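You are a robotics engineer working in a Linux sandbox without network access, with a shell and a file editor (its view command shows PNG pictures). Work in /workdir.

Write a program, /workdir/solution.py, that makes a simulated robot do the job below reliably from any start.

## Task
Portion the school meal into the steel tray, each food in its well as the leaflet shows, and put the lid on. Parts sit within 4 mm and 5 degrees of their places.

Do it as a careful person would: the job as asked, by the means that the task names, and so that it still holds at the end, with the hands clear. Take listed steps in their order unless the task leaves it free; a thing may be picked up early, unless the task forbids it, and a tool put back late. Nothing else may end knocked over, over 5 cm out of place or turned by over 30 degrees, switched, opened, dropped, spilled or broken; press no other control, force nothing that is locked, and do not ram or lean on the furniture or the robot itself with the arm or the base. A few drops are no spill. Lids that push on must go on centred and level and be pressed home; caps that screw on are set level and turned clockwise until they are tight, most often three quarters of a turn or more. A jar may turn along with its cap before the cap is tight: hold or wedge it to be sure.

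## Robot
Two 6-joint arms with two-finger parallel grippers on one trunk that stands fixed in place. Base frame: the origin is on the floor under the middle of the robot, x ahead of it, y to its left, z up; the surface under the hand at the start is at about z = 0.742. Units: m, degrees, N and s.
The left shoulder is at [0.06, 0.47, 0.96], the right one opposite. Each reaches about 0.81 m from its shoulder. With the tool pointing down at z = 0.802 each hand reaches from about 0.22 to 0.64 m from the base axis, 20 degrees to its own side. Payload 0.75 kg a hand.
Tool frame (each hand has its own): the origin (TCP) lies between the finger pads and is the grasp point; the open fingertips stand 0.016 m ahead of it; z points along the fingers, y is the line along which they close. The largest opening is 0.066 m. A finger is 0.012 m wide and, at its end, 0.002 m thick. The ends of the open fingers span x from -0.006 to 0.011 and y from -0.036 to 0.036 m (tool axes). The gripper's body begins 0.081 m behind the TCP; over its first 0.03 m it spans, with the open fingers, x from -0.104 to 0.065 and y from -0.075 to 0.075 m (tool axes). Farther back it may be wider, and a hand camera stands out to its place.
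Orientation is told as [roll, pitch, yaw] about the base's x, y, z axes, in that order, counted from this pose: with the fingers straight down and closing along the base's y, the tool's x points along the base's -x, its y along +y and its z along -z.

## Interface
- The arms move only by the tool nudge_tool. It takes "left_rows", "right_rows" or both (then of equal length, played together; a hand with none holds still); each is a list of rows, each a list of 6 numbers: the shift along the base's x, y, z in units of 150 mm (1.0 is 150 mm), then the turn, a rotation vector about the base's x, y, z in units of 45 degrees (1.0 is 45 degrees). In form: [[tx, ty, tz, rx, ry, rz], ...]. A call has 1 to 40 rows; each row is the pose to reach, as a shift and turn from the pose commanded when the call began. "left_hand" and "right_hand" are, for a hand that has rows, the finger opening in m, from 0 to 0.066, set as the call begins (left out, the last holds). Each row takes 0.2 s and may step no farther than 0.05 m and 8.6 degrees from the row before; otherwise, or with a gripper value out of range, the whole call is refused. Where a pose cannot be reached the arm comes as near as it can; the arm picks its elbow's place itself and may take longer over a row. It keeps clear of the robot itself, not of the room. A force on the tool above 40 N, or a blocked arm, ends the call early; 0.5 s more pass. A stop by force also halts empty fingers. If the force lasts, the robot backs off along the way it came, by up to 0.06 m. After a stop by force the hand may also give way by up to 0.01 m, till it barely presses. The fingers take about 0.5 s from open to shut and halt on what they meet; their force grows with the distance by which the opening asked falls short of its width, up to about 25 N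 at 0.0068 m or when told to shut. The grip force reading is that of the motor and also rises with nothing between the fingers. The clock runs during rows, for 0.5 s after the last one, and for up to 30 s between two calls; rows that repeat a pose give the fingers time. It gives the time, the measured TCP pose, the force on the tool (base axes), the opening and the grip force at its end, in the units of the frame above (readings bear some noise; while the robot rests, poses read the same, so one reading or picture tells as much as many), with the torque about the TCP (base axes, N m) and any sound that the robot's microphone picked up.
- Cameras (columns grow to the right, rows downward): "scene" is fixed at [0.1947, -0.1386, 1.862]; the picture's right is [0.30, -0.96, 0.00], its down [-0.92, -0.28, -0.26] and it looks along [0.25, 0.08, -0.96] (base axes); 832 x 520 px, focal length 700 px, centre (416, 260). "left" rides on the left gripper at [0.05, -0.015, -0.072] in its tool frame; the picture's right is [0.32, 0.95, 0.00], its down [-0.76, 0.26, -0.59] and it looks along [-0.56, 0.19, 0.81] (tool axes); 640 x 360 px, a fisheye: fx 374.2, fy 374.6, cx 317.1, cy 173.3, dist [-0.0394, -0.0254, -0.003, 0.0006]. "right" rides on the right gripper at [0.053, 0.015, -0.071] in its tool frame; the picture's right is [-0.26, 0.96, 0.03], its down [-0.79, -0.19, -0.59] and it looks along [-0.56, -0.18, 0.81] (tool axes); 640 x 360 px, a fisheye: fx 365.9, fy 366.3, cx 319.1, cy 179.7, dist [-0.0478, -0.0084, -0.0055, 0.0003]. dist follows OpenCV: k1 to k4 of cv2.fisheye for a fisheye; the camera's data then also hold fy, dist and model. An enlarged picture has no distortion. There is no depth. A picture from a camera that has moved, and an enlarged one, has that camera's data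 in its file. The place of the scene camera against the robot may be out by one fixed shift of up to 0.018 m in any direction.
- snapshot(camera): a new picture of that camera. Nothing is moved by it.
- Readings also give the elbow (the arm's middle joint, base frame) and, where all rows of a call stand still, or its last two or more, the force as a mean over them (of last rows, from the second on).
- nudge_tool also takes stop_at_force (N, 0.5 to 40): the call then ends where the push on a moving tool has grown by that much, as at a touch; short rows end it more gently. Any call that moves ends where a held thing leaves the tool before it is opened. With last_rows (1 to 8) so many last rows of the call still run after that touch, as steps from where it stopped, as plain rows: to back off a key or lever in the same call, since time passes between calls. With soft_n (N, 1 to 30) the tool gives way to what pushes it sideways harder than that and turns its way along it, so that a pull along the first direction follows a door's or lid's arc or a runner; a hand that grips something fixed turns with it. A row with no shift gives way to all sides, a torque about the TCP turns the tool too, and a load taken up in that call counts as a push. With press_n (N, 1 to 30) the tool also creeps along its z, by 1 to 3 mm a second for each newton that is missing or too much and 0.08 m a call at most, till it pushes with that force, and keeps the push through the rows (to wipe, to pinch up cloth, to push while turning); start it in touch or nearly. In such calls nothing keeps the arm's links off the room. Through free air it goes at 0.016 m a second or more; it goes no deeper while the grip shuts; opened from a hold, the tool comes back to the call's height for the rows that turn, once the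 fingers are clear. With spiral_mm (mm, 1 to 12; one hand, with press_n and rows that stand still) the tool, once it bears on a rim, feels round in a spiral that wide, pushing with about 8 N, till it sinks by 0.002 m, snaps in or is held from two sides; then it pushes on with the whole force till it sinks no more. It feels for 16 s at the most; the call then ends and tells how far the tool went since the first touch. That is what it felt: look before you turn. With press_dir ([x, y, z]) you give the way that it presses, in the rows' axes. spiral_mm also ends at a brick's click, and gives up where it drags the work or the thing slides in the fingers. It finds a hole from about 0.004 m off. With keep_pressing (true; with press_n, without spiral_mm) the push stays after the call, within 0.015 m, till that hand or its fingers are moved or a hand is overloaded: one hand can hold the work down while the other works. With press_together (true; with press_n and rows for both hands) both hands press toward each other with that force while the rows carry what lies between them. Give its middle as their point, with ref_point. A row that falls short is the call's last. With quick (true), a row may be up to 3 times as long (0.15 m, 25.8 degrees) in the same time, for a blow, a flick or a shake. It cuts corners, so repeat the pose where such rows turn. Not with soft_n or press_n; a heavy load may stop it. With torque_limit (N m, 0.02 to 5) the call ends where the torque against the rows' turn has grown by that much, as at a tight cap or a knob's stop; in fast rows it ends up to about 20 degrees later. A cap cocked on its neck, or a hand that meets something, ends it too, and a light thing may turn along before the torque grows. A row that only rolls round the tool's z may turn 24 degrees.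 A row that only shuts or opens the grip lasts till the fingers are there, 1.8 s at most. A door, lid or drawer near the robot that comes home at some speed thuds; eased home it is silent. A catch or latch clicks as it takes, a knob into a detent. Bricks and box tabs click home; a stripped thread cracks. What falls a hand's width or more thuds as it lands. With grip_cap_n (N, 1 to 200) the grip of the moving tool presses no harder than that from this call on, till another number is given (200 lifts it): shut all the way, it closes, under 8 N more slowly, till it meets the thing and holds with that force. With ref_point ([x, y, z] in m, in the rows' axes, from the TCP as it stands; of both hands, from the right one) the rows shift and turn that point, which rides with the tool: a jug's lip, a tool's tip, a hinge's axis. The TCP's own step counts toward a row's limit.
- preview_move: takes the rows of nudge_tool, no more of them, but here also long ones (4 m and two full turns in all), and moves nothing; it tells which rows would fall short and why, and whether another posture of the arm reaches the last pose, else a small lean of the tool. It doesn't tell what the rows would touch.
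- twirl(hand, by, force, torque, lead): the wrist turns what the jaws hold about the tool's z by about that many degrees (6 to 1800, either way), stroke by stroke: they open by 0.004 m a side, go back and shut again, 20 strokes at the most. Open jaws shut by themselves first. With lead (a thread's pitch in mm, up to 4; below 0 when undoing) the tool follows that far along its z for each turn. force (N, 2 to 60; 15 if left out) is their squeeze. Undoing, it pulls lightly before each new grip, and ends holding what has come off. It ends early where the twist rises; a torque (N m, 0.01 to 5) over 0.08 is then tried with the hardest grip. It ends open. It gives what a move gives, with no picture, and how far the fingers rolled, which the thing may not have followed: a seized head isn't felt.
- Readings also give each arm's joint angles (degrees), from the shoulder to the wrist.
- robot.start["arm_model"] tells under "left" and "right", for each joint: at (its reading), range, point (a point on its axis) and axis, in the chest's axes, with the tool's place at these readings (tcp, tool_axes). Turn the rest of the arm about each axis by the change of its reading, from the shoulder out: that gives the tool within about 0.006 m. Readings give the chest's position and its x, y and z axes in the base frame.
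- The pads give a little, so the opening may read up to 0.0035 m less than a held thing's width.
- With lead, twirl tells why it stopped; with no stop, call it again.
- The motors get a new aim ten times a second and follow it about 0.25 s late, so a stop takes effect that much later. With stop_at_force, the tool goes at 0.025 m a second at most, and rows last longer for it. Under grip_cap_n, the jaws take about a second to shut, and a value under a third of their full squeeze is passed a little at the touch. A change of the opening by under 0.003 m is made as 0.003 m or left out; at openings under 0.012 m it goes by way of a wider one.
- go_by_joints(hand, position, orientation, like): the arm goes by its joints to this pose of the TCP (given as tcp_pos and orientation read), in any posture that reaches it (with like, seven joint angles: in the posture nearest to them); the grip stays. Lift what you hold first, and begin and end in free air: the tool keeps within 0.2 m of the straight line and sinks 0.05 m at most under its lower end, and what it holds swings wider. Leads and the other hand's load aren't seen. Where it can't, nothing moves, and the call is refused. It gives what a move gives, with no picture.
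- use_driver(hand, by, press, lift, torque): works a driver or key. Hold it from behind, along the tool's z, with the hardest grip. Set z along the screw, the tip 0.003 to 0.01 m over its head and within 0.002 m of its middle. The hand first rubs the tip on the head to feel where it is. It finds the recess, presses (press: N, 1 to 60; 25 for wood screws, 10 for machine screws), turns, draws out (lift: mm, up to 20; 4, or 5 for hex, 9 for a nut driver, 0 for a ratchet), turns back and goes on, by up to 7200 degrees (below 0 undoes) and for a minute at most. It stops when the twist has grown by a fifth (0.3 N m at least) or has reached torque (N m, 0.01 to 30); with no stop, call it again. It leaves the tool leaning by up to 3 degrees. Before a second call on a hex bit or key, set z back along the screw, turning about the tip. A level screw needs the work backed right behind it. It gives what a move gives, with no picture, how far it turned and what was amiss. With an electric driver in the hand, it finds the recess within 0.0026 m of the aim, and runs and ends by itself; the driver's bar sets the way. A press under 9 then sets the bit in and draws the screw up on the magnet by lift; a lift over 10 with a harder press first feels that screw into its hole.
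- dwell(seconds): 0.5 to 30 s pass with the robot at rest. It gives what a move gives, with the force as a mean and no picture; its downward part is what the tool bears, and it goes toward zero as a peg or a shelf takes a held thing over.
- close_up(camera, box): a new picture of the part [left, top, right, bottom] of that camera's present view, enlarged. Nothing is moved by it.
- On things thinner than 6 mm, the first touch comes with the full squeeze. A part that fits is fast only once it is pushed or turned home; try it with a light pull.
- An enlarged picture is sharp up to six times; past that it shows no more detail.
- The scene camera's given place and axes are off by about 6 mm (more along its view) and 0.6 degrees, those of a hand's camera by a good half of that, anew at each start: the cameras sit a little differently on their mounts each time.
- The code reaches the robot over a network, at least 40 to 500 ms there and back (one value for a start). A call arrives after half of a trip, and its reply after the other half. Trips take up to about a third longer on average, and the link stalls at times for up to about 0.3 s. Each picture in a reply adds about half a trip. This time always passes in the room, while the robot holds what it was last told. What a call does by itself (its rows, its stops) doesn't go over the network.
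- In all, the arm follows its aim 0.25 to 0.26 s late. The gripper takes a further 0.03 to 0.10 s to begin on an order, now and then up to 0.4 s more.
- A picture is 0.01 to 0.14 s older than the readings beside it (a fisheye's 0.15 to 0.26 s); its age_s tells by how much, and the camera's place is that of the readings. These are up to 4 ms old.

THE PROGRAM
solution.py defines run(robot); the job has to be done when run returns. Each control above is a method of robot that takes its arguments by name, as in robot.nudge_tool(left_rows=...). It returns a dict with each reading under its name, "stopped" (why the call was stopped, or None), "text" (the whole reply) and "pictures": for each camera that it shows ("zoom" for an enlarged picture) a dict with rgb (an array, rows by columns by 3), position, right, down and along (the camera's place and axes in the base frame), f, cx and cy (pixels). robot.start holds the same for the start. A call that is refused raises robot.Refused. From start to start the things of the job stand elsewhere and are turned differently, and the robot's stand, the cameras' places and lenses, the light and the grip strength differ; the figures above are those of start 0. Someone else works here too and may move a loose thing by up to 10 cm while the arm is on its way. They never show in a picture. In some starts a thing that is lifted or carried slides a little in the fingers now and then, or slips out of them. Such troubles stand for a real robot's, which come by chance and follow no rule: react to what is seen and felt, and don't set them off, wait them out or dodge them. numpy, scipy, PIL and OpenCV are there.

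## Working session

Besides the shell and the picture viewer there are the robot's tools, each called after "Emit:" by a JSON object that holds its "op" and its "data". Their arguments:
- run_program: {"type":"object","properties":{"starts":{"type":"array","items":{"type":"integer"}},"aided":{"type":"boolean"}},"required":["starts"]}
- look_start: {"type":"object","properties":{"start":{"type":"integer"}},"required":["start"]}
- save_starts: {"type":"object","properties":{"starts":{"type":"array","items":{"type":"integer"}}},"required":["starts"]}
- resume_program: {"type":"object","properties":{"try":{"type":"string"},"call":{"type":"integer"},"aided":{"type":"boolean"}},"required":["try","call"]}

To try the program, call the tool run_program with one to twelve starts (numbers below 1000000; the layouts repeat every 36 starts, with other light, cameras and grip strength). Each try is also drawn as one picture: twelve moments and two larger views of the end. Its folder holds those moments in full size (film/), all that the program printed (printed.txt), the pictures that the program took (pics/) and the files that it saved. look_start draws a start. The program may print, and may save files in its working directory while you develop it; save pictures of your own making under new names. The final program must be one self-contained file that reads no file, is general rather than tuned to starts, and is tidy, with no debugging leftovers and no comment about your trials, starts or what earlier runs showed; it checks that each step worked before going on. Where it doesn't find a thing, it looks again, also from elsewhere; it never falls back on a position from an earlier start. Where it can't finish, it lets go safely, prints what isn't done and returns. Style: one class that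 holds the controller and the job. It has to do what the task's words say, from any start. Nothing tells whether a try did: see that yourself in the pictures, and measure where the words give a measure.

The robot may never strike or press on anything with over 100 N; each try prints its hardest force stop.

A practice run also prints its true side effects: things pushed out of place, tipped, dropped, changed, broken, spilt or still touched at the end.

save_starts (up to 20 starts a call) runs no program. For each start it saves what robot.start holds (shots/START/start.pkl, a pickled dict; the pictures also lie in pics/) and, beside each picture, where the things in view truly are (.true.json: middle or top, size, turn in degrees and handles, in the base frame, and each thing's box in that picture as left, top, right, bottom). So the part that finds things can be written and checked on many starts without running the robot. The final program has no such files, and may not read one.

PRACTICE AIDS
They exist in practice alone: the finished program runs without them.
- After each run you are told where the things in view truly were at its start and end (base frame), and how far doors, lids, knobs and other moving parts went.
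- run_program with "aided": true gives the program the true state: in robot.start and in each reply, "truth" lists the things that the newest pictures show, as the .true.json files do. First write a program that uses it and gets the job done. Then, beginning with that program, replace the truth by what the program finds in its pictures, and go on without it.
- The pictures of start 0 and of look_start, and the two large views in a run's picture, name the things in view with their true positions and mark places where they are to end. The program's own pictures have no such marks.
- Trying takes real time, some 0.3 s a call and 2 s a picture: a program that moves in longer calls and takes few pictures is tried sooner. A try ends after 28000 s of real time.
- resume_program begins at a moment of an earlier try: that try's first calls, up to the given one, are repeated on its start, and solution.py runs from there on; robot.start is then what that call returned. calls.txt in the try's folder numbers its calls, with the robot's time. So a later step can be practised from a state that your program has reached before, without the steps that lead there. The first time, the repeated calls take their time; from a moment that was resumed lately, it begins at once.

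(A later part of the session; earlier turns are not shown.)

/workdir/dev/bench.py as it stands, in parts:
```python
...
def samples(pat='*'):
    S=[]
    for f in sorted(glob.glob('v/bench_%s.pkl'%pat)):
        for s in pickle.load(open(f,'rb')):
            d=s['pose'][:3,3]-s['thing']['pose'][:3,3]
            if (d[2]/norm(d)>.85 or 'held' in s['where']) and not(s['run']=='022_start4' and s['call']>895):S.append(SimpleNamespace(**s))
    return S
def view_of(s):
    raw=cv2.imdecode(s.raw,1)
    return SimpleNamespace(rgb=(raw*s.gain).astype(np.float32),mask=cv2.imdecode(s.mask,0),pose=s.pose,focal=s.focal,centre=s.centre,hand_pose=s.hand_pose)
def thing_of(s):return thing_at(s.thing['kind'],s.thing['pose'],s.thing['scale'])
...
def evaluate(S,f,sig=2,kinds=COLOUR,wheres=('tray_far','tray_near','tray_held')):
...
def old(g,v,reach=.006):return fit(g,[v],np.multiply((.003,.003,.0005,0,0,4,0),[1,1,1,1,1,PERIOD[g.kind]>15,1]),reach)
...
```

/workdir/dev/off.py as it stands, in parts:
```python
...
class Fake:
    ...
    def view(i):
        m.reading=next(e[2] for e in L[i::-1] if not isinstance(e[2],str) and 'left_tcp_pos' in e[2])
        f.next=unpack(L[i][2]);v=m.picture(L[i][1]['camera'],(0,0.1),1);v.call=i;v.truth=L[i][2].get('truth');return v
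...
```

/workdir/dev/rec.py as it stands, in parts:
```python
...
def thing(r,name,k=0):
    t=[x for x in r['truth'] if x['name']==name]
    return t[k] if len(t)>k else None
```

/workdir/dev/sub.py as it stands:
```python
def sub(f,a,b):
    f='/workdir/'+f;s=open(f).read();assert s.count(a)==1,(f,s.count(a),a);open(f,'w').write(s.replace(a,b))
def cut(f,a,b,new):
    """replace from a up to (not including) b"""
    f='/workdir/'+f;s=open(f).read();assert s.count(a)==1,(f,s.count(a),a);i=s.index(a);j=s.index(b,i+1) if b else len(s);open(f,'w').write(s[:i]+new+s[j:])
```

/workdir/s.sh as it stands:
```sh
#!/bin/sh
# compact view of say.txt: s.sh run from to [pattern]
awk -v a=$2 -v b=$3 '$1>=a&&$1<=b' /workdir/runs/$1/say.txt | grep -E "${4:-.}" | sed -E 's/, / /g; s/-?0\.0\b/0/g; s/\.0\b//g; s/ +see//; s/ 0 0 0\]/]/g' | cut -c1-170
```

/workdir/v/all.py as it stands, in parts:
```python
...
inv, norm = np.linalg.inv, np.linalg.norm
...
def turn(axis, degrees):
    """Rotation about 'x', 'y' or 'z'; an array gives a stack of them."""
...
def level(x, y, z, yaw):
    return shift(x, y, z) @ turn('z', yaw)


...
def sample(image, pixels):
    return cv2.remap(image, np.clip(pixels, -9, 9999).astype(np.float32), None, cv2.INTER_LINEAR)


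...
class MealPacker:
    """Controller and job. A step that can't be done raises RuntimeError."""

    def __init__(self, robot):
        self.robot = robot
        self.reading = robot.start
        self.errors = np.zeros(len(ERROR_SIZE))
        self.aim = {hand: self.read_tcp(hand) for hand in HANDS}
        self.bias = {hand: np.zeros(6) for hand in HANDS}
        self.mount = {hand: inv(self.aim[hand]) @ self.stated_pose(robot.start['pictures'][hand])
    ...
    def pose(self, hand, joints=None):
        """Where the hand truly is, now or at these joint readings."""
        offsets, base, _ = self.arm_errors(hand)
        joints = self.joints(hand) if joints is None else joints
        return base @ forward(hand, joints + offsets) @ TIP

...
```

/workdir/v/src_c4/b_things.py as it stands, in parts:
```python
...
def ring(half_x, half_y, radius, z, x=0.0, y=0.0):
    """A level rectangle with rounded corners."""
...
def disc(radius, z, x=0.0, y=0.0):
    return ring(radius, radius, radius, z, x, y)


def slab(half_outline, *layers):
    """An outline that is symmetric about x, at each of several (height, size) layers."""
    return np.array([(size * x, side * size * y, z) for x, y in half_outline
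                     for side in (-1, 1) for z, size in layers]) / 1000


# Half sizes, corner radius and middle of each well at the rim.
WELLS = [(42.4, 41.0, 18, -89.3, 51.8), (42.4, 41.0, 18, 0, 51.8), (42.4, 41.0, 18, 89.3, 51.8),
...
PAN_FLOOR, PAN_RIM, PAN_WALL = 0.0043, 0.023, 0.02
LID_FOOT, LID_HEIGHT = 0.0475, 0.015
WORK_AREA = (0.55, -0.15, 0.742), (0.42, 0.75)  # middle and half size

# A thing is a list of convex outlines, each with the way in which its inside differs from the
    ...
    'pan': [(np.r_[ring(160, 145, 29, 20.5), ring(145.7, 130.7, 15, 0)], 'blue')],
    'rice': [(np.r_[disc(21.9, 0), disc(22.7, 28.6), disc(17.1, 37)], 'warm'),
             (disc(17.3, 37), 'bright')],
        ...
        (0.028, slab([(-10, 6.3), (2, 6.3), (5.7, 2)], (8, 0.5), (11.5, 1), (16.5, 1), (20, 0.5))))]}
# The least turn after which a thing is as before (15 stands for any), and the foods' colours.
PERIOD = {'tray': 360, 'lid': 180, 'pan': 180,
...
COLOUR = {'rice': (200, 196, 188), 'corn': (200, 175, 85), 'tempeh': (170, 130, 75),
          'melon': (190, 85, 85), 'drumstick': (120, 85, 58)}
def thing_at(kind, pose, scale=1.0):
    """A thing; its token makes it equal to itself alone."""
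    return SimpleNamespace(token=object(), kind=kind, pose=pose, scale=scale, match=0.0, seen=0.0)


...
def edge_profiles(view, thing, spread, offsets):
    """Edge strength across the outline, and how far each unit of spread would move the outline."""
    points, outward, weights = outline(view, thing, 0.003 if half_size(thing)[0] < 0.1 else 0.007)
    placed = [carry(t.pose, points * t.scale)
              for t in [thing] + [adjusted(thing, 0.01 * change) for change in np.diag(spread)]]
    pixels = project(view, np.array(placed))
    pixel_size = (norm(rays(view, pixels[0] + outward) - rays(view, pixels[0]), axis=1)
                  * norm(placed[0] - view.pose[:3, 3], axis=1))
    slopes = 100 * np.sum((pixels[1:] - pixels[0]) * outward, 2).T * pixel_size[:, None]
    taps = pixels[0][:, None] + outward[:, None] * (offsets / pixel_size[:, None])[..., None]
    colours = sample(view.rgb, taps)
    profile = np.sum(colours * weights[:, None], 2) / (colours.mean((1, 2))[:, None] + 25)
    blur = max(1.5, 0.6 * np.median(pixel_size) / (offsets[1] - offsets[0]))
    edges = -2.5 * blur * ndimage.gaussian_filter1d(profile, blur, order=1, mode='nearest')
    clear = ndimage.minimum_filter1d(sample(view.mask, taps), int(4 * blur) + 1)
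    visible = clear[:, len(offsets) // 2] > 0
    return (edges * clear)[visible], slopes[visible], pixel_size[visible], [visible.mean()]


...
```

```bash
cd /workdir/dev; python - <<'E'
from sub import *
f='src/b_things.py'
sub(f,'''# Half sizes, corner radius''','''def loaf(z, *sections):
    """A body along x, given by the x, y, half width and half height of its cross sections."""
    angle = np.radians(np.arange(0, 360, 22.5))
    across = np.c_[0 * angle, np.cos(angle), np.sin(angle)]
    across /= norm(across, 3, axis=1, keepdims=True)
    return np.vstack([across * [0, wide, high] + [x, y, z] for x, y, wide, high in sections]) / 1000


# Half sizes, corner radius''')
cut(f,"    'rice': [(np.r_[disc(21.9, 0)","# The least turn","""    'rice': [(np.r_[disc(21.6, 0), disc(22.9, 29.5), disc(17.6, 37.5)], 'warm'),
             (disc(17.6, 37.5), 'bright')],
    'corn': [(np.r_[disc(22.6, 0), disc(23.8, 33.8)], 'warm'), (disc(23.5, 33.8), 'warm'),
             (disc(10, 35.5), 'warm')],
    'tempeh': [(np.r_[ring(26, 14.5, 8, 0), ring(31, 19.6, 10.4, 6.4), ring(31, 19.6, 10.4, 9.6),
                      ring(29.2, 17.5, 7.8, 12.9), ring(25, 13.5, 8, 16)], 'warm')],
    'melon': [(slab([*rind, (29.1, 17)], (low, 1), (22.7, 1)), 'warm') for rind, low in (
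        (RIND, 0), (RIND, 22.6), ([(-25.2, 0), (-22.3, 22)], 22.6))],
    'drumstick': [(loaf(15.2, (-33.6, -1.2, 4, 3), (-31.5, -0.7, 12, 6), (-27, -0.4, 17.8, 13.3),
                        (-20, 0.2, 22.6, 14.3), (-12, -0.6, 22.3, 15.2), (-3, 0.1, 20.3, 15),
                        (9, 2.3, 15, 14), (21, 1.8, 7.1, 4.5)), 'warm'),
                  (loaf(14.3, (18, 1, 6.8, 6), (28, 1, 6.8, 6), (31.5, 1, 5.2, 5), (35, 1, 1.5, 1.5)),
                   'warm')]}
""")
sub(f,"LID_FOOT, LID_HEIGHT = 0.0475, 0.015\n","LID_FOOT, LID_HEIGHT = 0.0475, 0.015\nRIND = [(-30.3, 0), (-26.3, 23.3)]\n")
cut(f,"    colours = sample(view.rgb, taps)","    clear = ndimage","""    along = (outward[:, ::-1] * [0.0005, -0.0005] / pixel_size[:, None])[:, None]
    colours = np.mean([sample(view.rgb, taps + step * along) for step in range(-2, 3)], 0)
    blur = max(1.3, 0.6 * np.median(pixel_size) / (offsets[1] - offsets[0]))

    def fall(profile):
        return -2.5 * blur * ndimage.gaussian_filter1d(profile, blur, 1, order=1, mode='nearest')
    if thing.kind in COLOUR:  # steel mirrors the food's own colour, so any change counts
        change = fall(np.log(colours + 12))
        edges = norm(1.5 * change - 0.92 * change.mean(2, keepdims=True), axis=2)
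        edges -= HP * ndimage.gaussian_filter1d(edges, 4 * blur, mode='nearest')
    else:
        edges = fall(np.sum(colours * weights[:, None], 2) / (colours.mean((1, 2))[:, None] + 25))
""")
sub(f,"RIND = ","HP = 0.7\nRIND = ")
E
cat > t39.py <<'E'
from bench import *
import off
S=samples();off.HP=float(sys.argv[1])
evaluate(S,old,wheres=('tray_far','tray_near','tray_held'),kinds=sys.argv[2:] or COLOUR)
for kind in COLOUR:
    R=[]
    for k,s in enumerate([s for s in S if s.thing['kind']==kind and s.where in('tray_far','tray_near')]):
        t=thing_of(s);seen=old(thing_at(kind,t.pose@turn('z',k*50)@level(.02,0,0,40),t.scale),view_of(s))
        if seen.seen>.5:R.append(seen.match)
    print(kind,'wrong',np.percentile(R,[10,50,90,100]))
E
(OMP_NUM_THREADS=1 python t39.py 0 > /tmp/o1 2>&1 & OMP_NUM_THREADS=1 python t39.py 1 >/tmp/o2 2>&1; wait); cut -c1-25,56- /tmp/o1; cut -c1-25,56- /tmp/o2; grep -h wrong /tmp/o1 /tmp/o2
```

```text
rice      tray_far      n  ] d50/90/max [0.6 0.9 1.4] yaw90 0.0 m [0.83 0.94]
rice      tray_near     n  ] d50/90/max [0.7 1.7 2.1] yaw90 0.0 m [0.82 0.88]
rice      tray_held     n  ] d50/90/max [0.7 1.6 8.3] yaw90 0.0 m [0.81 0.94]
corn      tray_far      n  ] d50/90/max [0.7 1.7 2.6] yaw90 0.0 m [0.94 0.97]
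corn      tray_near     n  ] d50/90/max [0.8 1.1 1.6] yaw90 0.0 m [0.94 0.95]
corn      tray_held     n  ] d50/90/max [0.6 1.8 6.7] yaw90 0.0 m [0.9  0.93]
tempeh    tray_far      nd50/90/max [0.6 1.  1.2] yaw90 1.2 m [0.98 1.  ]
tempeh    tray_near     n13] d50/90/max [0.3 0.7 0.8] yaw90 0.8 m [0.98 1.  ]
tempeh    tray_held     n51] d50/90/max [0.9 1.4 1.6] yaw90 2.9 m [0.97 1.  ]
melon     tray_far      nd50/90/max [0.6 1.  1.1] yaw90 0.9 m [0.95 0.99]
melon     tray_near     n03] d50/90/max [0.6 1.3 1.4] yaw90 0.4 m [0.95 0.97]
melon     tray_held     n59] d50/90/max [0.7 1.5 2.1] yaw90 1.5 m [0.91 0.97]
drumstick tray_far      n49] d50/90/max [0.6 1.  2.1] yaw90 1.4 m [0.92 0.96]
drumstick tray_near     n05] d50/90/max [0.7 1.6 2. ] yaw90 0.6 m [0.91 0.94]
drumstick tray_held     n39] d50/90/max [0.8 3.  5. ] yaw90 1.6 m [0.87 0.93]
rice wrong [0.34 0.42 0.5
corn wrong [0.49 0.61 0.6
tempeh wrong [0.54 0.61 0
melon wrong [0.37 0.48 0.
drumstick wrong [0.64 0.7
rice      tray_far      n  ] d50/90/max [0.6 1.  1.5] yaw90 0.0 m [0.72 0.84]
rice      tray_near     n  ] d50/90/max [0.6 1.7 2.1] yaw90 0.0 m [0.68 0.75]
rice      tray_held     n  ] d50/90/max [0.7 1.5 2. ] yaw90 0.0 m [0.63 0.77]
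corn      tray_far      n  ] d50/90/max [0.6 1.8 2.6] yaw90 0.0 m [0.86 0.9 ]
corn      tray_near     n  ] d50/90/max [0.7 1.2 1.8] yaw90 0.0 m [0.8  0.86]
corn      tray_held     n  ] d50/90/max [1.1 2.2 6.6] yaw90 0.0 m [0.75 0.8 ]
tempeh    tray_far      nd50/90/max [0.6 0.9 1.1] yaw90 0.8 m [0.94 0.97]
tempeh    tray_near     n17] d50/90/max [0.3 0.6 0.9] yaw90 0.8 m [0.95 0.98]
tempeh    tray_held     n69] d50/90/max [0.7 0.8 0.9] yaw90 1.9 m [0.91 0.97]
melon     tray_far      nd50/90/max [0.6 1.  1.2] yaw90 0.7 m [0.82 0.89]
melon     tray_near     n02] d50/90/max [0.7 1.4 4. ] yaw90 0.6 m [0.88 0.94]
melon     tray_held     n66] d50/90/max [0.7 1.5 1.5] yaw90 1.9 m [0.77 0.93]
drumstick tray_far      n4 ] d50/90/max [0.7 0.9 1.6] yaw90 1.1 m [0.85 0.91]
drumstick tray_near     n06] d50/90/max [0.7 1.3 1.8] yaw90 0.6 m [0.7  0.85]
drumstick tray_held     n38] d50/90/max [0.8 3.3 6.6] yaw90 1.4 m [0.71 0.79]
rice wrong [0.11 0.27 0.3
corn wrong [0.28 0.42 0.5
tempeh wrong [0.27 0.4  0
melon wrong [0.21 0.33 0.
drumstick wrong [0.32 0.4
rice wrong [0.34 0.42 0.53 0.66]
corn wrong [0.49 0.61 0.69 0.73]
tempeh wrong [0.54 0.61 0.7  0.75]
melon wrong [0.37 0.48 0.57 0.64]
drumstick wrong [0.64 0.74 0.84 0.92]
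rice wrong [0.11 0.27 0.34 0.46]
corn wrong [0.28 0.42 0.54 0.58]
tempeh wrong [0.27 0.4  0.49 0.59]
melon wrong [0.21 0.33 0.42 0.48]
drumstick wrong [0.32 0.46 0.59 0.71]
```

```bash
cd /workdir/dev; python - <<'E'
from sub import *
f='src/b_things.py'
sub(f,"HP = 0.7\n","");sub(f,"edges -= HP * ndimage","edges -= ndimage")
E
cd ..; ./s.sh 022_start11 0 3000 'TROUBLE|==|slid|pinch' | sed 's/RuntimeError//' | cut -c1-110 | head -36 | paste - - | cut -c1-200; ./s.sh 022_start15 0 3000 'TROUBLE|slid|pinch' | cut -c1-130 | head -12; grep -h STOP runs/022*/printed.txt
```

```text
90 == rice left 8.237 lean 24	122 == rice right 0.0108 lean 0
155 == rice right 0.0057 lean 0	185 == rice right 11.5434 lean 30
216 == rice left 2.2063 lean 12	252 == rice right 0.7486 lean 0
286 == rice right 0.8004 lean 6	315 == corn left 25.9389 lean 0
347 == corn right 13.9288 lean 24	374 == drumstick left 16.6552 lean 12
407 TROUBLE ('the tray is no longer where it was') [('portion' 1646) ('serve' 1632) ('transfer' 1303) ('confir	436 == drumstick right 24.6869 lean 6
468 == drumstick right 40.8088 lean 6	497 == drumstick right 23.8104 lean 6
533 == drumstick right 23.4861 lean 0	563 == drumstick right 23.4766 lean 0
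592 TROUBLE ('the drumstick does not lie in its place') [('portion' 1646) ('serve' 1635)]	620 == drumstick right 31.7215 lean 6
651 == drumstick right 34.7534 lean 8	686 == drumstick left 19.7211 lean 12
710 TROUBLE ('the left hand did not arrive') [('portion' 1646) ('serve' 1632) ('transfer' 1297) ('set_down' 12	738 TROUBLE ('not found: drumstick') [('portion' 1638) ('survey' 1719) ('survey' 1152)]
762 TROUBLE ('not found: drumstick') [('portion' 1638) ('survey' 1719) ('survey' 1152)]	786 TROUBLE ('not found: drumstick') [('portion' 1638) ('survey' 1719) ('survey' 1152)]
810 TROUBLE ('not found: drumstick') [('portion' 1638) ('survey' 1719) ('survey' 1152)]	834 TROUBLE ('not found: drumstick') [('portion' 1638) ('survey' 1719) ('survey' 1152)]
858 TROUBLE ('not found: drumstick') [('portion' 1638) ('survey' 1719) ('survey' 1152)]	882 TROUBLE ('not found: drumstick') [('portion' 1638) ('survey' 1719) ('survey' 1152)]
906 TROUBLE ('not found: drumstick') [('portion' 1638) ('survey' 1719) ('survey' 1152)]	930 TROUBLE ('not found: drumstick') [('portion' 1638) ('survey' 1719) ('survey' 1152)]
87 slide tray right 5.9313 [-105 0 0 0 0 50] [0 0.0082 0.03]
92 pinch 0.0096 [-13.4 -7.3 1.5]
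93 slid 0.0096 [5.7 2.4 -4]
102 slide pan left 26.19 [-45 -90 0 0 0 -24] [-0.1405 -0.0314 0.0094]
111 pinch 0.0085 [-5.8 5 9.3]
112 slid 0.0079 [3.9 -5.2 0.6]
527 TROUBLE RuntimeError('the tray is no longer where it was') [('portion' 1646) ('serve' 1632) ('transfer' 1293) ('carry_over' 12
679 TROUBLE RuntimeError('the tray is no longer where it was') [('portion' 1646) ('serve' 1632) ('transfer' 1303) ('confirm' 1096)
805 TROUBLE RuntimeError('the tray is no longer where it was') [('portion' 1646) ('serve' 1632) ('transfer' 1293) ('carry_over' 12
925 TROUBLE RuntimeError('the tray is no longer where it was') [('portion' 1646) ('serve' 1632) ('transfer' 1293) ('carry_over' 12
1198 TROUBLE RuntimeError('the tray is no longer where it was') [('portion' 1646) ('serve' 1632) ('transfer' 1293) ('carry_over' 1
1608 TROUBLE RuntimeError('the tray is no longer where it was') [('portion' 1649) ('serve' 1632) ('transfer' 1293) ('carry_over' 1
```

```bash
cd /workdir && wc -l src/*.py && cat src/d_class.py
```

```text
  172 src/a_head.py
  326 src/b_things.py
  200 src/c_plan.py
  370 src/d_class.py
  263 src/e_job.py
  128 src/f_slide.py
  159 src/g_lid.py
   91 src/h_run.py
 1709 total

class MealPacker:
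    """Controller and job. A step that can't be done raises RuntimeError."""

    def __init__(self, robot):
        self.robot = robot
        self.reading = robot.start
        self.errors = np.zeros(len(ERROR_SIZE))
        self.aim = {hand: self.read_tcp(hand) for hand in HANDS}
        self.bias = {hand: np.zeros(6) for hand in HANDS}
        self.mount = {hand: inv(self.aim[hand]) @ self.stated_pose(robot.start['pictures'][hand])
                      for hand in HANDS}
        self.gain = {camera: np.ones(3) for camera in HANDS + ('scene',)}
        self.tray = self.pan = self.pan_home = self.lid = None
        self.table = self.table_top = self.ground = self.charts = self.skyline = None
        self.foods = []

    # -------------------------------------------------------------------------------- moving

    def read_tcp(self, hand):
        spin = Rotation.from_euler('xyz', self.reading[hand + '_orientation'], degrees=True)
        return frame(self.reading[hand + '_tcp_pos'], spin) @ TOOL_DOWN

    def flipped(self, hand):
        return self.reading[hand + '_joint angles'][5] < 0

    def joints(self, hand):
        return inverse(hand, self.read_tcp(hand), self.flipped(hand))

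    def gap(self, hand):
        return self.reading[hand + '_finger_gap']

    def arm_errors(self, hand):
        """An arm's joint offsets, the move that sets its base right, and its camera's displacement."""
        offsets, base, camera = self.errors[:-6].reshape(2, 3, 6)[HANDS.index(hand)]
        return offsets, displaced(shift(*SHOULDER[hand]), base) @ shift(*-SHOULDER[hand]), camera

    def pose(self, hand, joints=None):
        """Where the hand truly is, now or at these joint readings."""
        offsets, base, _ = self.arm_errors(hand)
        joints = self.joints(hand) if joints is None else joints
        return base @ forward(hand, joints + offsets) @ TIP

    def joints_for(self, hand, pose, flipped=False):
        offsets, base, _ = self.arm_errors(hand)
        return inverse(hand, inv(base) @ pose @ inv(TIP), flipped, 0.6035) - offsets

    def jump(self, hand, joints):
        """Goes to a posture by the joints, after which the commanded pose is known exactly."""
        tcp = forward(hand, joints)
        angles = Rotation.from_matrix((tcp @ TOOL_DOWN)[:3, :3]).as_euler('xyz', degrees=True)
        self.reading = self.robot.go_by_joints(
            hand=hand, position=tcp[:3, 3].tolist(), orientation=angles.tolist(),
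            like=np.insert(joints, 2, 0).tolist())
        self.aim[hand] = tcp

    def send(self, hand, aims, opening=None, hold=0, **options):
        """Commands these TCP poses in turn and holds the last for so many rows."""
        path, last = [], self.aim[hand]
        for aim in aims:
            step = difference(last, aim)
            path += between(last, aim, int(max(norm(step[:3]) / 0.048, norm(step[3:]) / 8.2)) + 1)
            last = aim
        path += [last] * hold
        if opening is not None:
            options[hand + '_hand'] = float(np.clip(opening, 0, WIDE))
        for first in range(0, len(path), 40):
            part = path[first:first + 40]
            rows = [difference(self.aim[hand], p) / np.repeat([0.15, 45], 3) for p in part]
            options[hand + '_rows'] = np.array(rows).tolist()
            self.reading = self.robot.nudge_tool(**options)
            self.aim[hand] = part[-1]
            if self.reading['stopped'] or 'out of reach' in self.reading['text']:
                self.aim[hand] = self.read_tcp(hand)
                raise RuntimeError(self.reading['stopped'] or f'the {hand} arm fell short')

    def swing(self, hand, joints, **options):
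        """Moves through free air, all joints turning evenly."""
        start = inverse(hand, self.aim[hand], self.flipped(hand))
        end = joints + joint_lag(joints)[0] + self.bias[hand]
        poses = forward(hand, np.linspace(start, end, 21))
        steps = np.array([difference(a, b) for a, b in zip(poses, poses[1:])])
        longest = max(norm(steps[:, :3], axis=1).max() / 0.046, norm(steps[:, 3:], axis=1).max() / 8)
        self.send(hand, forward(hand, np.linspace(start, end, int(20 * longest) + 2)[1:]), **options)

    def track(self, hand, goals, step):
        """Joint angles along straight lines through the goals; None if the arm can't follow them."""
        poses = [self.pose(hand)]
        for goal in goals:
            change = difference(poses[-1], goal)
            count = int(max(norm(change[:3]), norm(change[3:]) / 300) / step) + 1
            poses += between(poses[-1], goal, count)
        path = self.joints_for(hand, np.array(poses), self.flipped(hand))
        steady = np.abs(np.diff(path, axis=0)).max() < 40
        return path if steady and in_range(path, -JOINT_RESERVE).all() else None

    def glide(self, hand, *goals, step=0.012, hold=1, **options):
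        """Moves in straight lines through the goals, leading each joint by its lag."""
        path = self.track(hand, goals, step)
        if path is None:
            raise RuntimeError(f'the {hand} arm has no way to its goal')
        sag, friction = joint_lag(path[0])
        lead = inverse(hand, self.aim[hand], self.flipped(hand)) - path[0] - sag - self.bias[hand]
        side, aims = np.clip(lead / friction, -1, 1), []
        for before, joints in zip(path, path[1:]):
            side = np.clip(side + (joints - before) / 0.06, -1, 1)
            sag, friction = joint_lag(joints)
            aims.append(joints + sag + self.bias[hand] + side * friction)
        self.send(hand, forward(hand, np.array(aims)), hold=hold, **options)

    def settle(self, hand, goal, within=0.001, tries=5, **options):
        """Glides to a pose in free air and corrects till the readings agree with it."""
        for _ in range(tries):
            self.glide(hand, goal, hold=2, **options)
            error = difference(self.pose(hand), goal)
            error = max(norm(error[:3]), norm(error[3:]) / 600)
            if error > 0.02:
                raise RuntimeError(f'the {hand} hand did not arrive')
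            miss = self.joints_for(hand, goal, self.flipped(hand)) - self.joints(hand)
            self.bias[hand] = np.clip(self.bias[hand] + 0.35 * np.clip(miss, -1, 1), -2, 2)
            if error < within:
                break

    def arch(self, hand, end, load=None, margin=0.018, straight=False):
        """Poses that lead over everything on the map to a posture, or to just above it."""
        start = self.joints(hand)
        count = int(np.abs(end - start) @ [0.3, 0.2, 0.2, 0.1, 0.1, 0.13]) + 2
        if straight:
            poses = np.array([self.pose(hand)] + between(self.pose(hand), self.pose(hand, end), count))
        else:
            poses = self.pose(hand, np.linspace(start, end, count))
        points = carry(poses, np.vstack([hand_points(WIDE)] + ([underside(load)] if load else [])))
        below = self.skyline[cells(points)] / 1000
        heights = poses[:, 2, 3] + np.maximum(below + margin - points[..., 2], 0).max(1)
        poses[:, 2, 3] = np.minimum(np.maximum.accumulate(heights),
                                    np.maximum.accumulate(heights[::-1])[::-1])
        return poses

    def travel(self, hand, goal, load=None, margin=0.018, flipped=False, **options):
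        """Goes over everything on the map to a pose, or to the lowest clear place above it.

        load is the held thing, with its pose in the hand's frame. Where the wrist can't turn on
        the way, it is turned high above the table."""
        end = self.joints_for(hand, goal, flipped)
        poses = self.arch(hand, end, load, margin)
        if flipped != self.flipped(hand) or self.track(hand, poses, 0.035) is None:
            self.glide(hand, *self.arch(hand, np.r_[ALOFT[:3], self.joints(hand)[3:]], load), step=0.035)
            if flipped != self.flipped(hand):
                side = np.array([1, 1, 1, 1, -1, 1])
                self.swing(hand, ALOFT if flipped else ALOFT * side)
                self.jump(hand, ALOFT * side if flipped else ALOFT)
            self.swing(hand, np.r_[ALOFT[:3], end[3:]], hold=1)
            poses = self.arch(hand, end, load, margin)
        self.glide(hand, *poses, step=0.035, hold=3, **options)

    def set_fingers(self, hand, opening, hold=3, **options):
        self.send(hand, [], opening, hold, **options)

    def touch(self, hand, points, depth):
        """Presses the fingertips on a level surface, at the first handy one of these points.

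        depth is how far the command is to lie under the surface; gives the surface's height."""
        spot, yaw, lean = grid(range(len(points)), np.arange(0, 360, 15), np.arange(-42, 43, 6))
        poses = level(*points[spot].T, yaw) @ TOOL_DOWN @ turn('y', lean)
        cost = self.effort(hand, shift(z=0.012) @ poses, WIDE) + (lean / 6) ** 2 + spot / 20
        if not np.isfinite(cost.min()):
            raise RuntimeError(f'the {hand} hand does not reach what it is to press on')
        pose = poses[cost.argmin()]
        self.travel(hand, pose, opening=WIDE)
        self.settle(hand, shift(z=0.014) @ pose, 0.002)
        for lowered in depth + np.arange(0, 0.02, 0.003):
            self.glide(hand, shift(z=-lowered) @ pose, step=0.003, hold=2)
            if self.pose(hand)[2, 3] - pose[2, 3] + lowered > depth:
                return carry(self.pose(hand), hand_points(WIDE))[:, 2].min()
        raise RuntimeError(f'the {hand} hand found nothing to press on')

    def park(self, hand):
        if np.abs(self.joints(hand) - PARKED).max() > 5:
            self.travel(hand, self.pose(hand, PARKED), margin=0.04)

    # ------------------------------------------------------------------------------- cameras

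    @staticmethod
    def stated_pose(picture):
        axes = np.c_[picture['right'], picture['down'], picture['along']]
        return frame(picture['position'], Rotation.from_matrix(axes))

    def camera_on_hand(self, hand):
        return inv(TIP) @ displaced(self.mount[hand], self.arm_errors(hand)[2])

    def camera_pose(self, view):
        if view.camera == 'scene':
            return displaced(view.stated, self.errors[-6:])
        return self.pose(view.camera, view.joints) @ self.camera_on_hand(view.camera)

    def limbs(self, hand):
        """Convex bodies round the fingers, gripper, forearm and upper arm."""
        points = hand_points(self.gap(hand))
        fingers = (points[:, 2] > -0.08) & (np.abs(points[:, 0]) < 0.04)
        cube = np.transpose(grid(*[(-0.04, 0.04)] * 3))
        wrist, elbow = wrist_of(self.pose(hand)) + cube, self.reading[hand + '_elbow'] + cube
        return [carry(self.pose(hand), points[fingers]), carry(self.pose(hand), points[~fingers]),
                np.r_[wrist, elbow], np.r_[elbow, SHOULDER[hand] + cube]]

    def picture(self, camera, middle, half):
        """An enlarged picture of a window that is given in tangents from the camera's axis."""
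        lens = self.robot.start['pictures'][camera]
        size = np.array(np.shape(lens['rgb'])[1::-1])
        aspect = size[1] / size[0] if camera == 'scene' else 0.02
        corners = np.array(middle) + np.outer([-half, half], [1, aspect])
        if camera != 'scene':
            tangent = norm(corners, axis=1, keepdims=True)
            corners *= np.arctan(tangent) / tangent
        box = np.sort([lens['cx'], lens['cy']] + lens['f'] * corners, 0)
        extent = np.clip(box[1] - box[0], 24, size)
        first = np.clip(box.mean(0) - extent / 2, 0, size - extent)
        reply = self.robot.close_up(camera=camera, box=[int(b) for b in (*first, *first + extent)])
        shot = reply['pictures']['zoom']
        view = SimpleNamespace(camera=camera, raw=np.asarray(shot['rgb'], np.uint8),
                               stated=self.stated_pose(shot), focal=shot['f'],
                               centre=np.array([shot['cx'], shot['cy']]) - 0.5)
        if camera == 'scene':
            view.limbs = self.limbs('left') + self.limbs('right')
        else:
            view.opening = self.gap(camera)
            view.joints = inverse(camera, view.stated @ inv(self.mount[camera]),
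                                  self.flipped(camera))
        return self.develop(view)

    def develop(self, view):
        """Gives a picture its true pose and colours, and a mask that leaves the robot out."""
        view.pose = self.camera_pose(view)
        view.rgb = (view.raw * self.gain[view.camera]).astype(np.float32)
        view.mask = np.ones(view.raw.shape[:2], np.uint8)
        if view.camera == 'scene':
            for limb in view.limbs:
                blank_out(view, limb)
        else:
            view.hand_pose = self.pose(view.camera, view.joints)
            for side in (-1, 1):
                finger = finger_points(view.opening, side, (0, 0.07, 0.085))
                blank_out(view, carry(view.hand_pose, finger))
            view.mask = cv2.erode(view.mask, np.ones((3, 3)), iterations=int(view.focal / 70))
        return view

    def look(self, camera, target, radius):
        """A picture centred on a point, showing about that radius round it."""
        if camera == 'scene':
            eye = displaced(self.stated_pose(self.robot.start['pictures'][camera]), self.errors[-6:])
        else:
            eye = self.pose(camera) @ self.camera_on_hand(camera)
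        local = carry(inv(eye), np.array([target]))[0]
        return self.picture(camera, local[:2] / local[2],
                            min(radius / local[2] * (1.6 if camera == 'scene' else 1.1), 1.2))

    def viewpoint(self, hand, target, distance, unlike=None):
        """Joint angles that show a point to the hand's camera, beside the fingers and from above."""
        bearing = np.degrees(np.arctan2(*(target - SHOULDER[hand])[1::-1]))
        slant, yaw = grid((0, 12, 24, 36, 48), np.arange(-180, 180, 15))
        poses = (level(*target, bearing) @ turn('y', -slant) @ level(0, 0, distance, yaw)
                 @ TOOL_DOWN @ turn('y', 6) @ shift(*-self.camera_on_hand(hand)[:3, 3]))
        joints = self.joints_for(hand, poses)
        cost = slant + 0.1 * np.abs(joints[:, 3]) + 0.03 * np.abs(joints[:, 5])
        cost += 0.05 * np.abs(joints - self.joints(hand)).max(1)
        if unlike is not None:
            cost += 40 * (np.abs(joints[:, 5] - unlike[5]) < 70)
        usable = (in_range(joints, 3) & (joints[:, 2] > 29) & (joints[:, 4] > 15)
                  & (np.abs(joints[:, 3]) < 100))
        if not usable.any():
            raise RuntimeError(f'the {hand} hand finds no place to look from')
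        return joints[np.argmin(np.where(usable, cost, np.inf))]

    def overlook(self, hand, target, radius, distance=0.36, unlike=None):
        self.park(OTHER[hand])
        self.travel(hand, self.pose(hand, self.viewpoint(hand, target, distance, unlike)), margin=0.04)
        return self.look(hand, target, radius)

    def inspect(self, hand, target, radius):
        """Two pictures from above with the hand turned between them, and one by the scene camera."""
        first = self.overlook(hand, target, radius)
        second = self.overlook(hand, target, radius, unlike=first.joints)
        self.park(hand)
        return [first, second, self.look('scene', target, radius)]

    def scene_pictures(self):
        """The scene camera's whole view, in four enlarged quarters."""
        lens = self.robot.start['pictures']['scene']
        field = np.array([lens['cx'], lens['cy']]) / lens['f']
        return [self.picture('scene', field * quarter, 0.55 * field[0])
                for quarter in product((-0.45, 0.45), repeat=2)]

    # --------------------------------------------------------------------------- calibration

    def calibrate(self):
        """Finds the errors of arms and cameras from features that many pictures have in common."""
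        for hand in HANDS:
            self.jump(hand, self.joints(hand))
            self.swing(hand, PARKED)
        views = self.scene_pictures()
        for hand in HANDS:
            for joints in CALIBRATION_POSTURES:
                self.swing(hand, joints, hold=3, opening=WIDE)
                views.append(self.picture(hand, (0, -0.3), 1.1))
            self.swing(hand, PARKED)
        self.solve_errors(views)
        self.balance_colours(views)
        return views

    def solve_errors(self, views):
        matches = self.match_features(views)
        for scale in (0.1, 0.05, 0.03, 0.02, 0.01, 0.006, 0.004, 0.003, 0.002, 0.002, 0.002):
            now, miss, slopes = self.errors, self.ray_misses(views, matches), []
            for nudge in np.diag(ERROR_SIZE):
                self.errors = now + 0.01 * nudge
                slopes.append((self.ray_misses(views, matches) - miss) / 0.01)
            weighted = np.array(slopes) / ((0.002 + scale / 2) * (1 + (miss / scale) ** 2)) ** 2
            step = np.linalg.solve(weighted @ np.transpose(slopes) + np.eye(len(now)),
                                   weighted @ miss + now / ERROR_SIZE)
            self.errors = now - step * ERROR_SIZE
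        if np.sum(np.abs(self.ray_misses(views, matches)) < 0.002) < 300:
            raise RuntimeError('the cameras could not be calibrated')

    def balance_colours(self, views):
        """Makes the fingers grey in the hands' pictures, and the scene's colours agree with these."""
        for hand in HANDS:
            fingers = np.vstack([v.raw[v.mask == 0][::20] for v in views if v.camera == hand]) + 1.0
            self.gain[hand] = 1 / np.median(fingers / fingers.mean(1, keepdims=True), 0)
        self.gain['scene'] = np.ones(3)
        plan = plan_view([self.develop(view) for view in views], *WORK_AREA, 0.01)
        tints, seen = [], True
        for cameras in (HANDS, ('scene',)):
            total = sum(rgb * trust[..., None] for (rgb, trust), view in zip(plan.layers, views)
                        if view.camera in cameras) + 1e-3
            tints.append(total / total.mean(2, keepdims=True))
            seen = seen & (total.min(2) > 10)
        self.gain['scene'] = np.median((tints[0] / tints[1])[seen], 0)
        for view in views:
            self.develop(view)

    @staticmethod
    def match_features(views):
        """Rows of two view numbers and the two rays under which they show the same feature."""
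        sift = cv2.SIFT_create(1800, contrastThreshold=0.02, enable_precise_upscale=True)
        found, matches = {}, []
        for i, view in enumerate(views):
            spots, codes = sift.detectAndCompute(cv2.cvtColor(view.raw, cv2.COLOR_RGB2GRAY),
                                                 view.mask)
            if len(spots) > 10:
                found[i] = (rays(view, np.array([spot.pt for spot in spots])),
                            np.sqrt(codes / codes.sum(1, keepdims=True)))
        for i, j in combinations(found, 2):
            if norm(views[i].pose[:3, 3] - views[j].pose[:3, 3]) < 0.03:
                continue
            distance = 1 - found[i][1] @ found[j][1].T
            nearest = distance.argmin(1)
            best, second = np.partition(distance, 1, axis=1)[:, :2].T
            good = (distance.argmin(0)[nearest] == np.arange(len(best))) & (best < 0.64 * second)
            matches.append(np.c_[np.tile([i, j], (good.sum(), 1)), found[i][0][good],
                                 found[j][0][nearest[good]]])
        return np.vstack(matches)

    def ray_misses(self, views, matches):
        """The angle, in radians, by which each pair of matched rays fails to meet."""
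        poses = np.array([self.camera_pose(view) for view in views])
        first, second = poses[matches[:, :2].T.astype(int)]
        a = np.einsum('nij,nj->ni', first[:, :3, :3], matches[:, 2:5])
        b = np.einsum('nij,nj->ni', second[:, :3, :3], matches[:, 5:8])
        baseline = second[:, :3, 3] - first[:, :3, 3]
        across_a, across_b = np.cross(baseline, a), np.cross(baseline, b)
        return np.sum(across_a * b, 1) / np.sqrt(np.sum(across_a ** 2 + across_b ** 2, 1))
```

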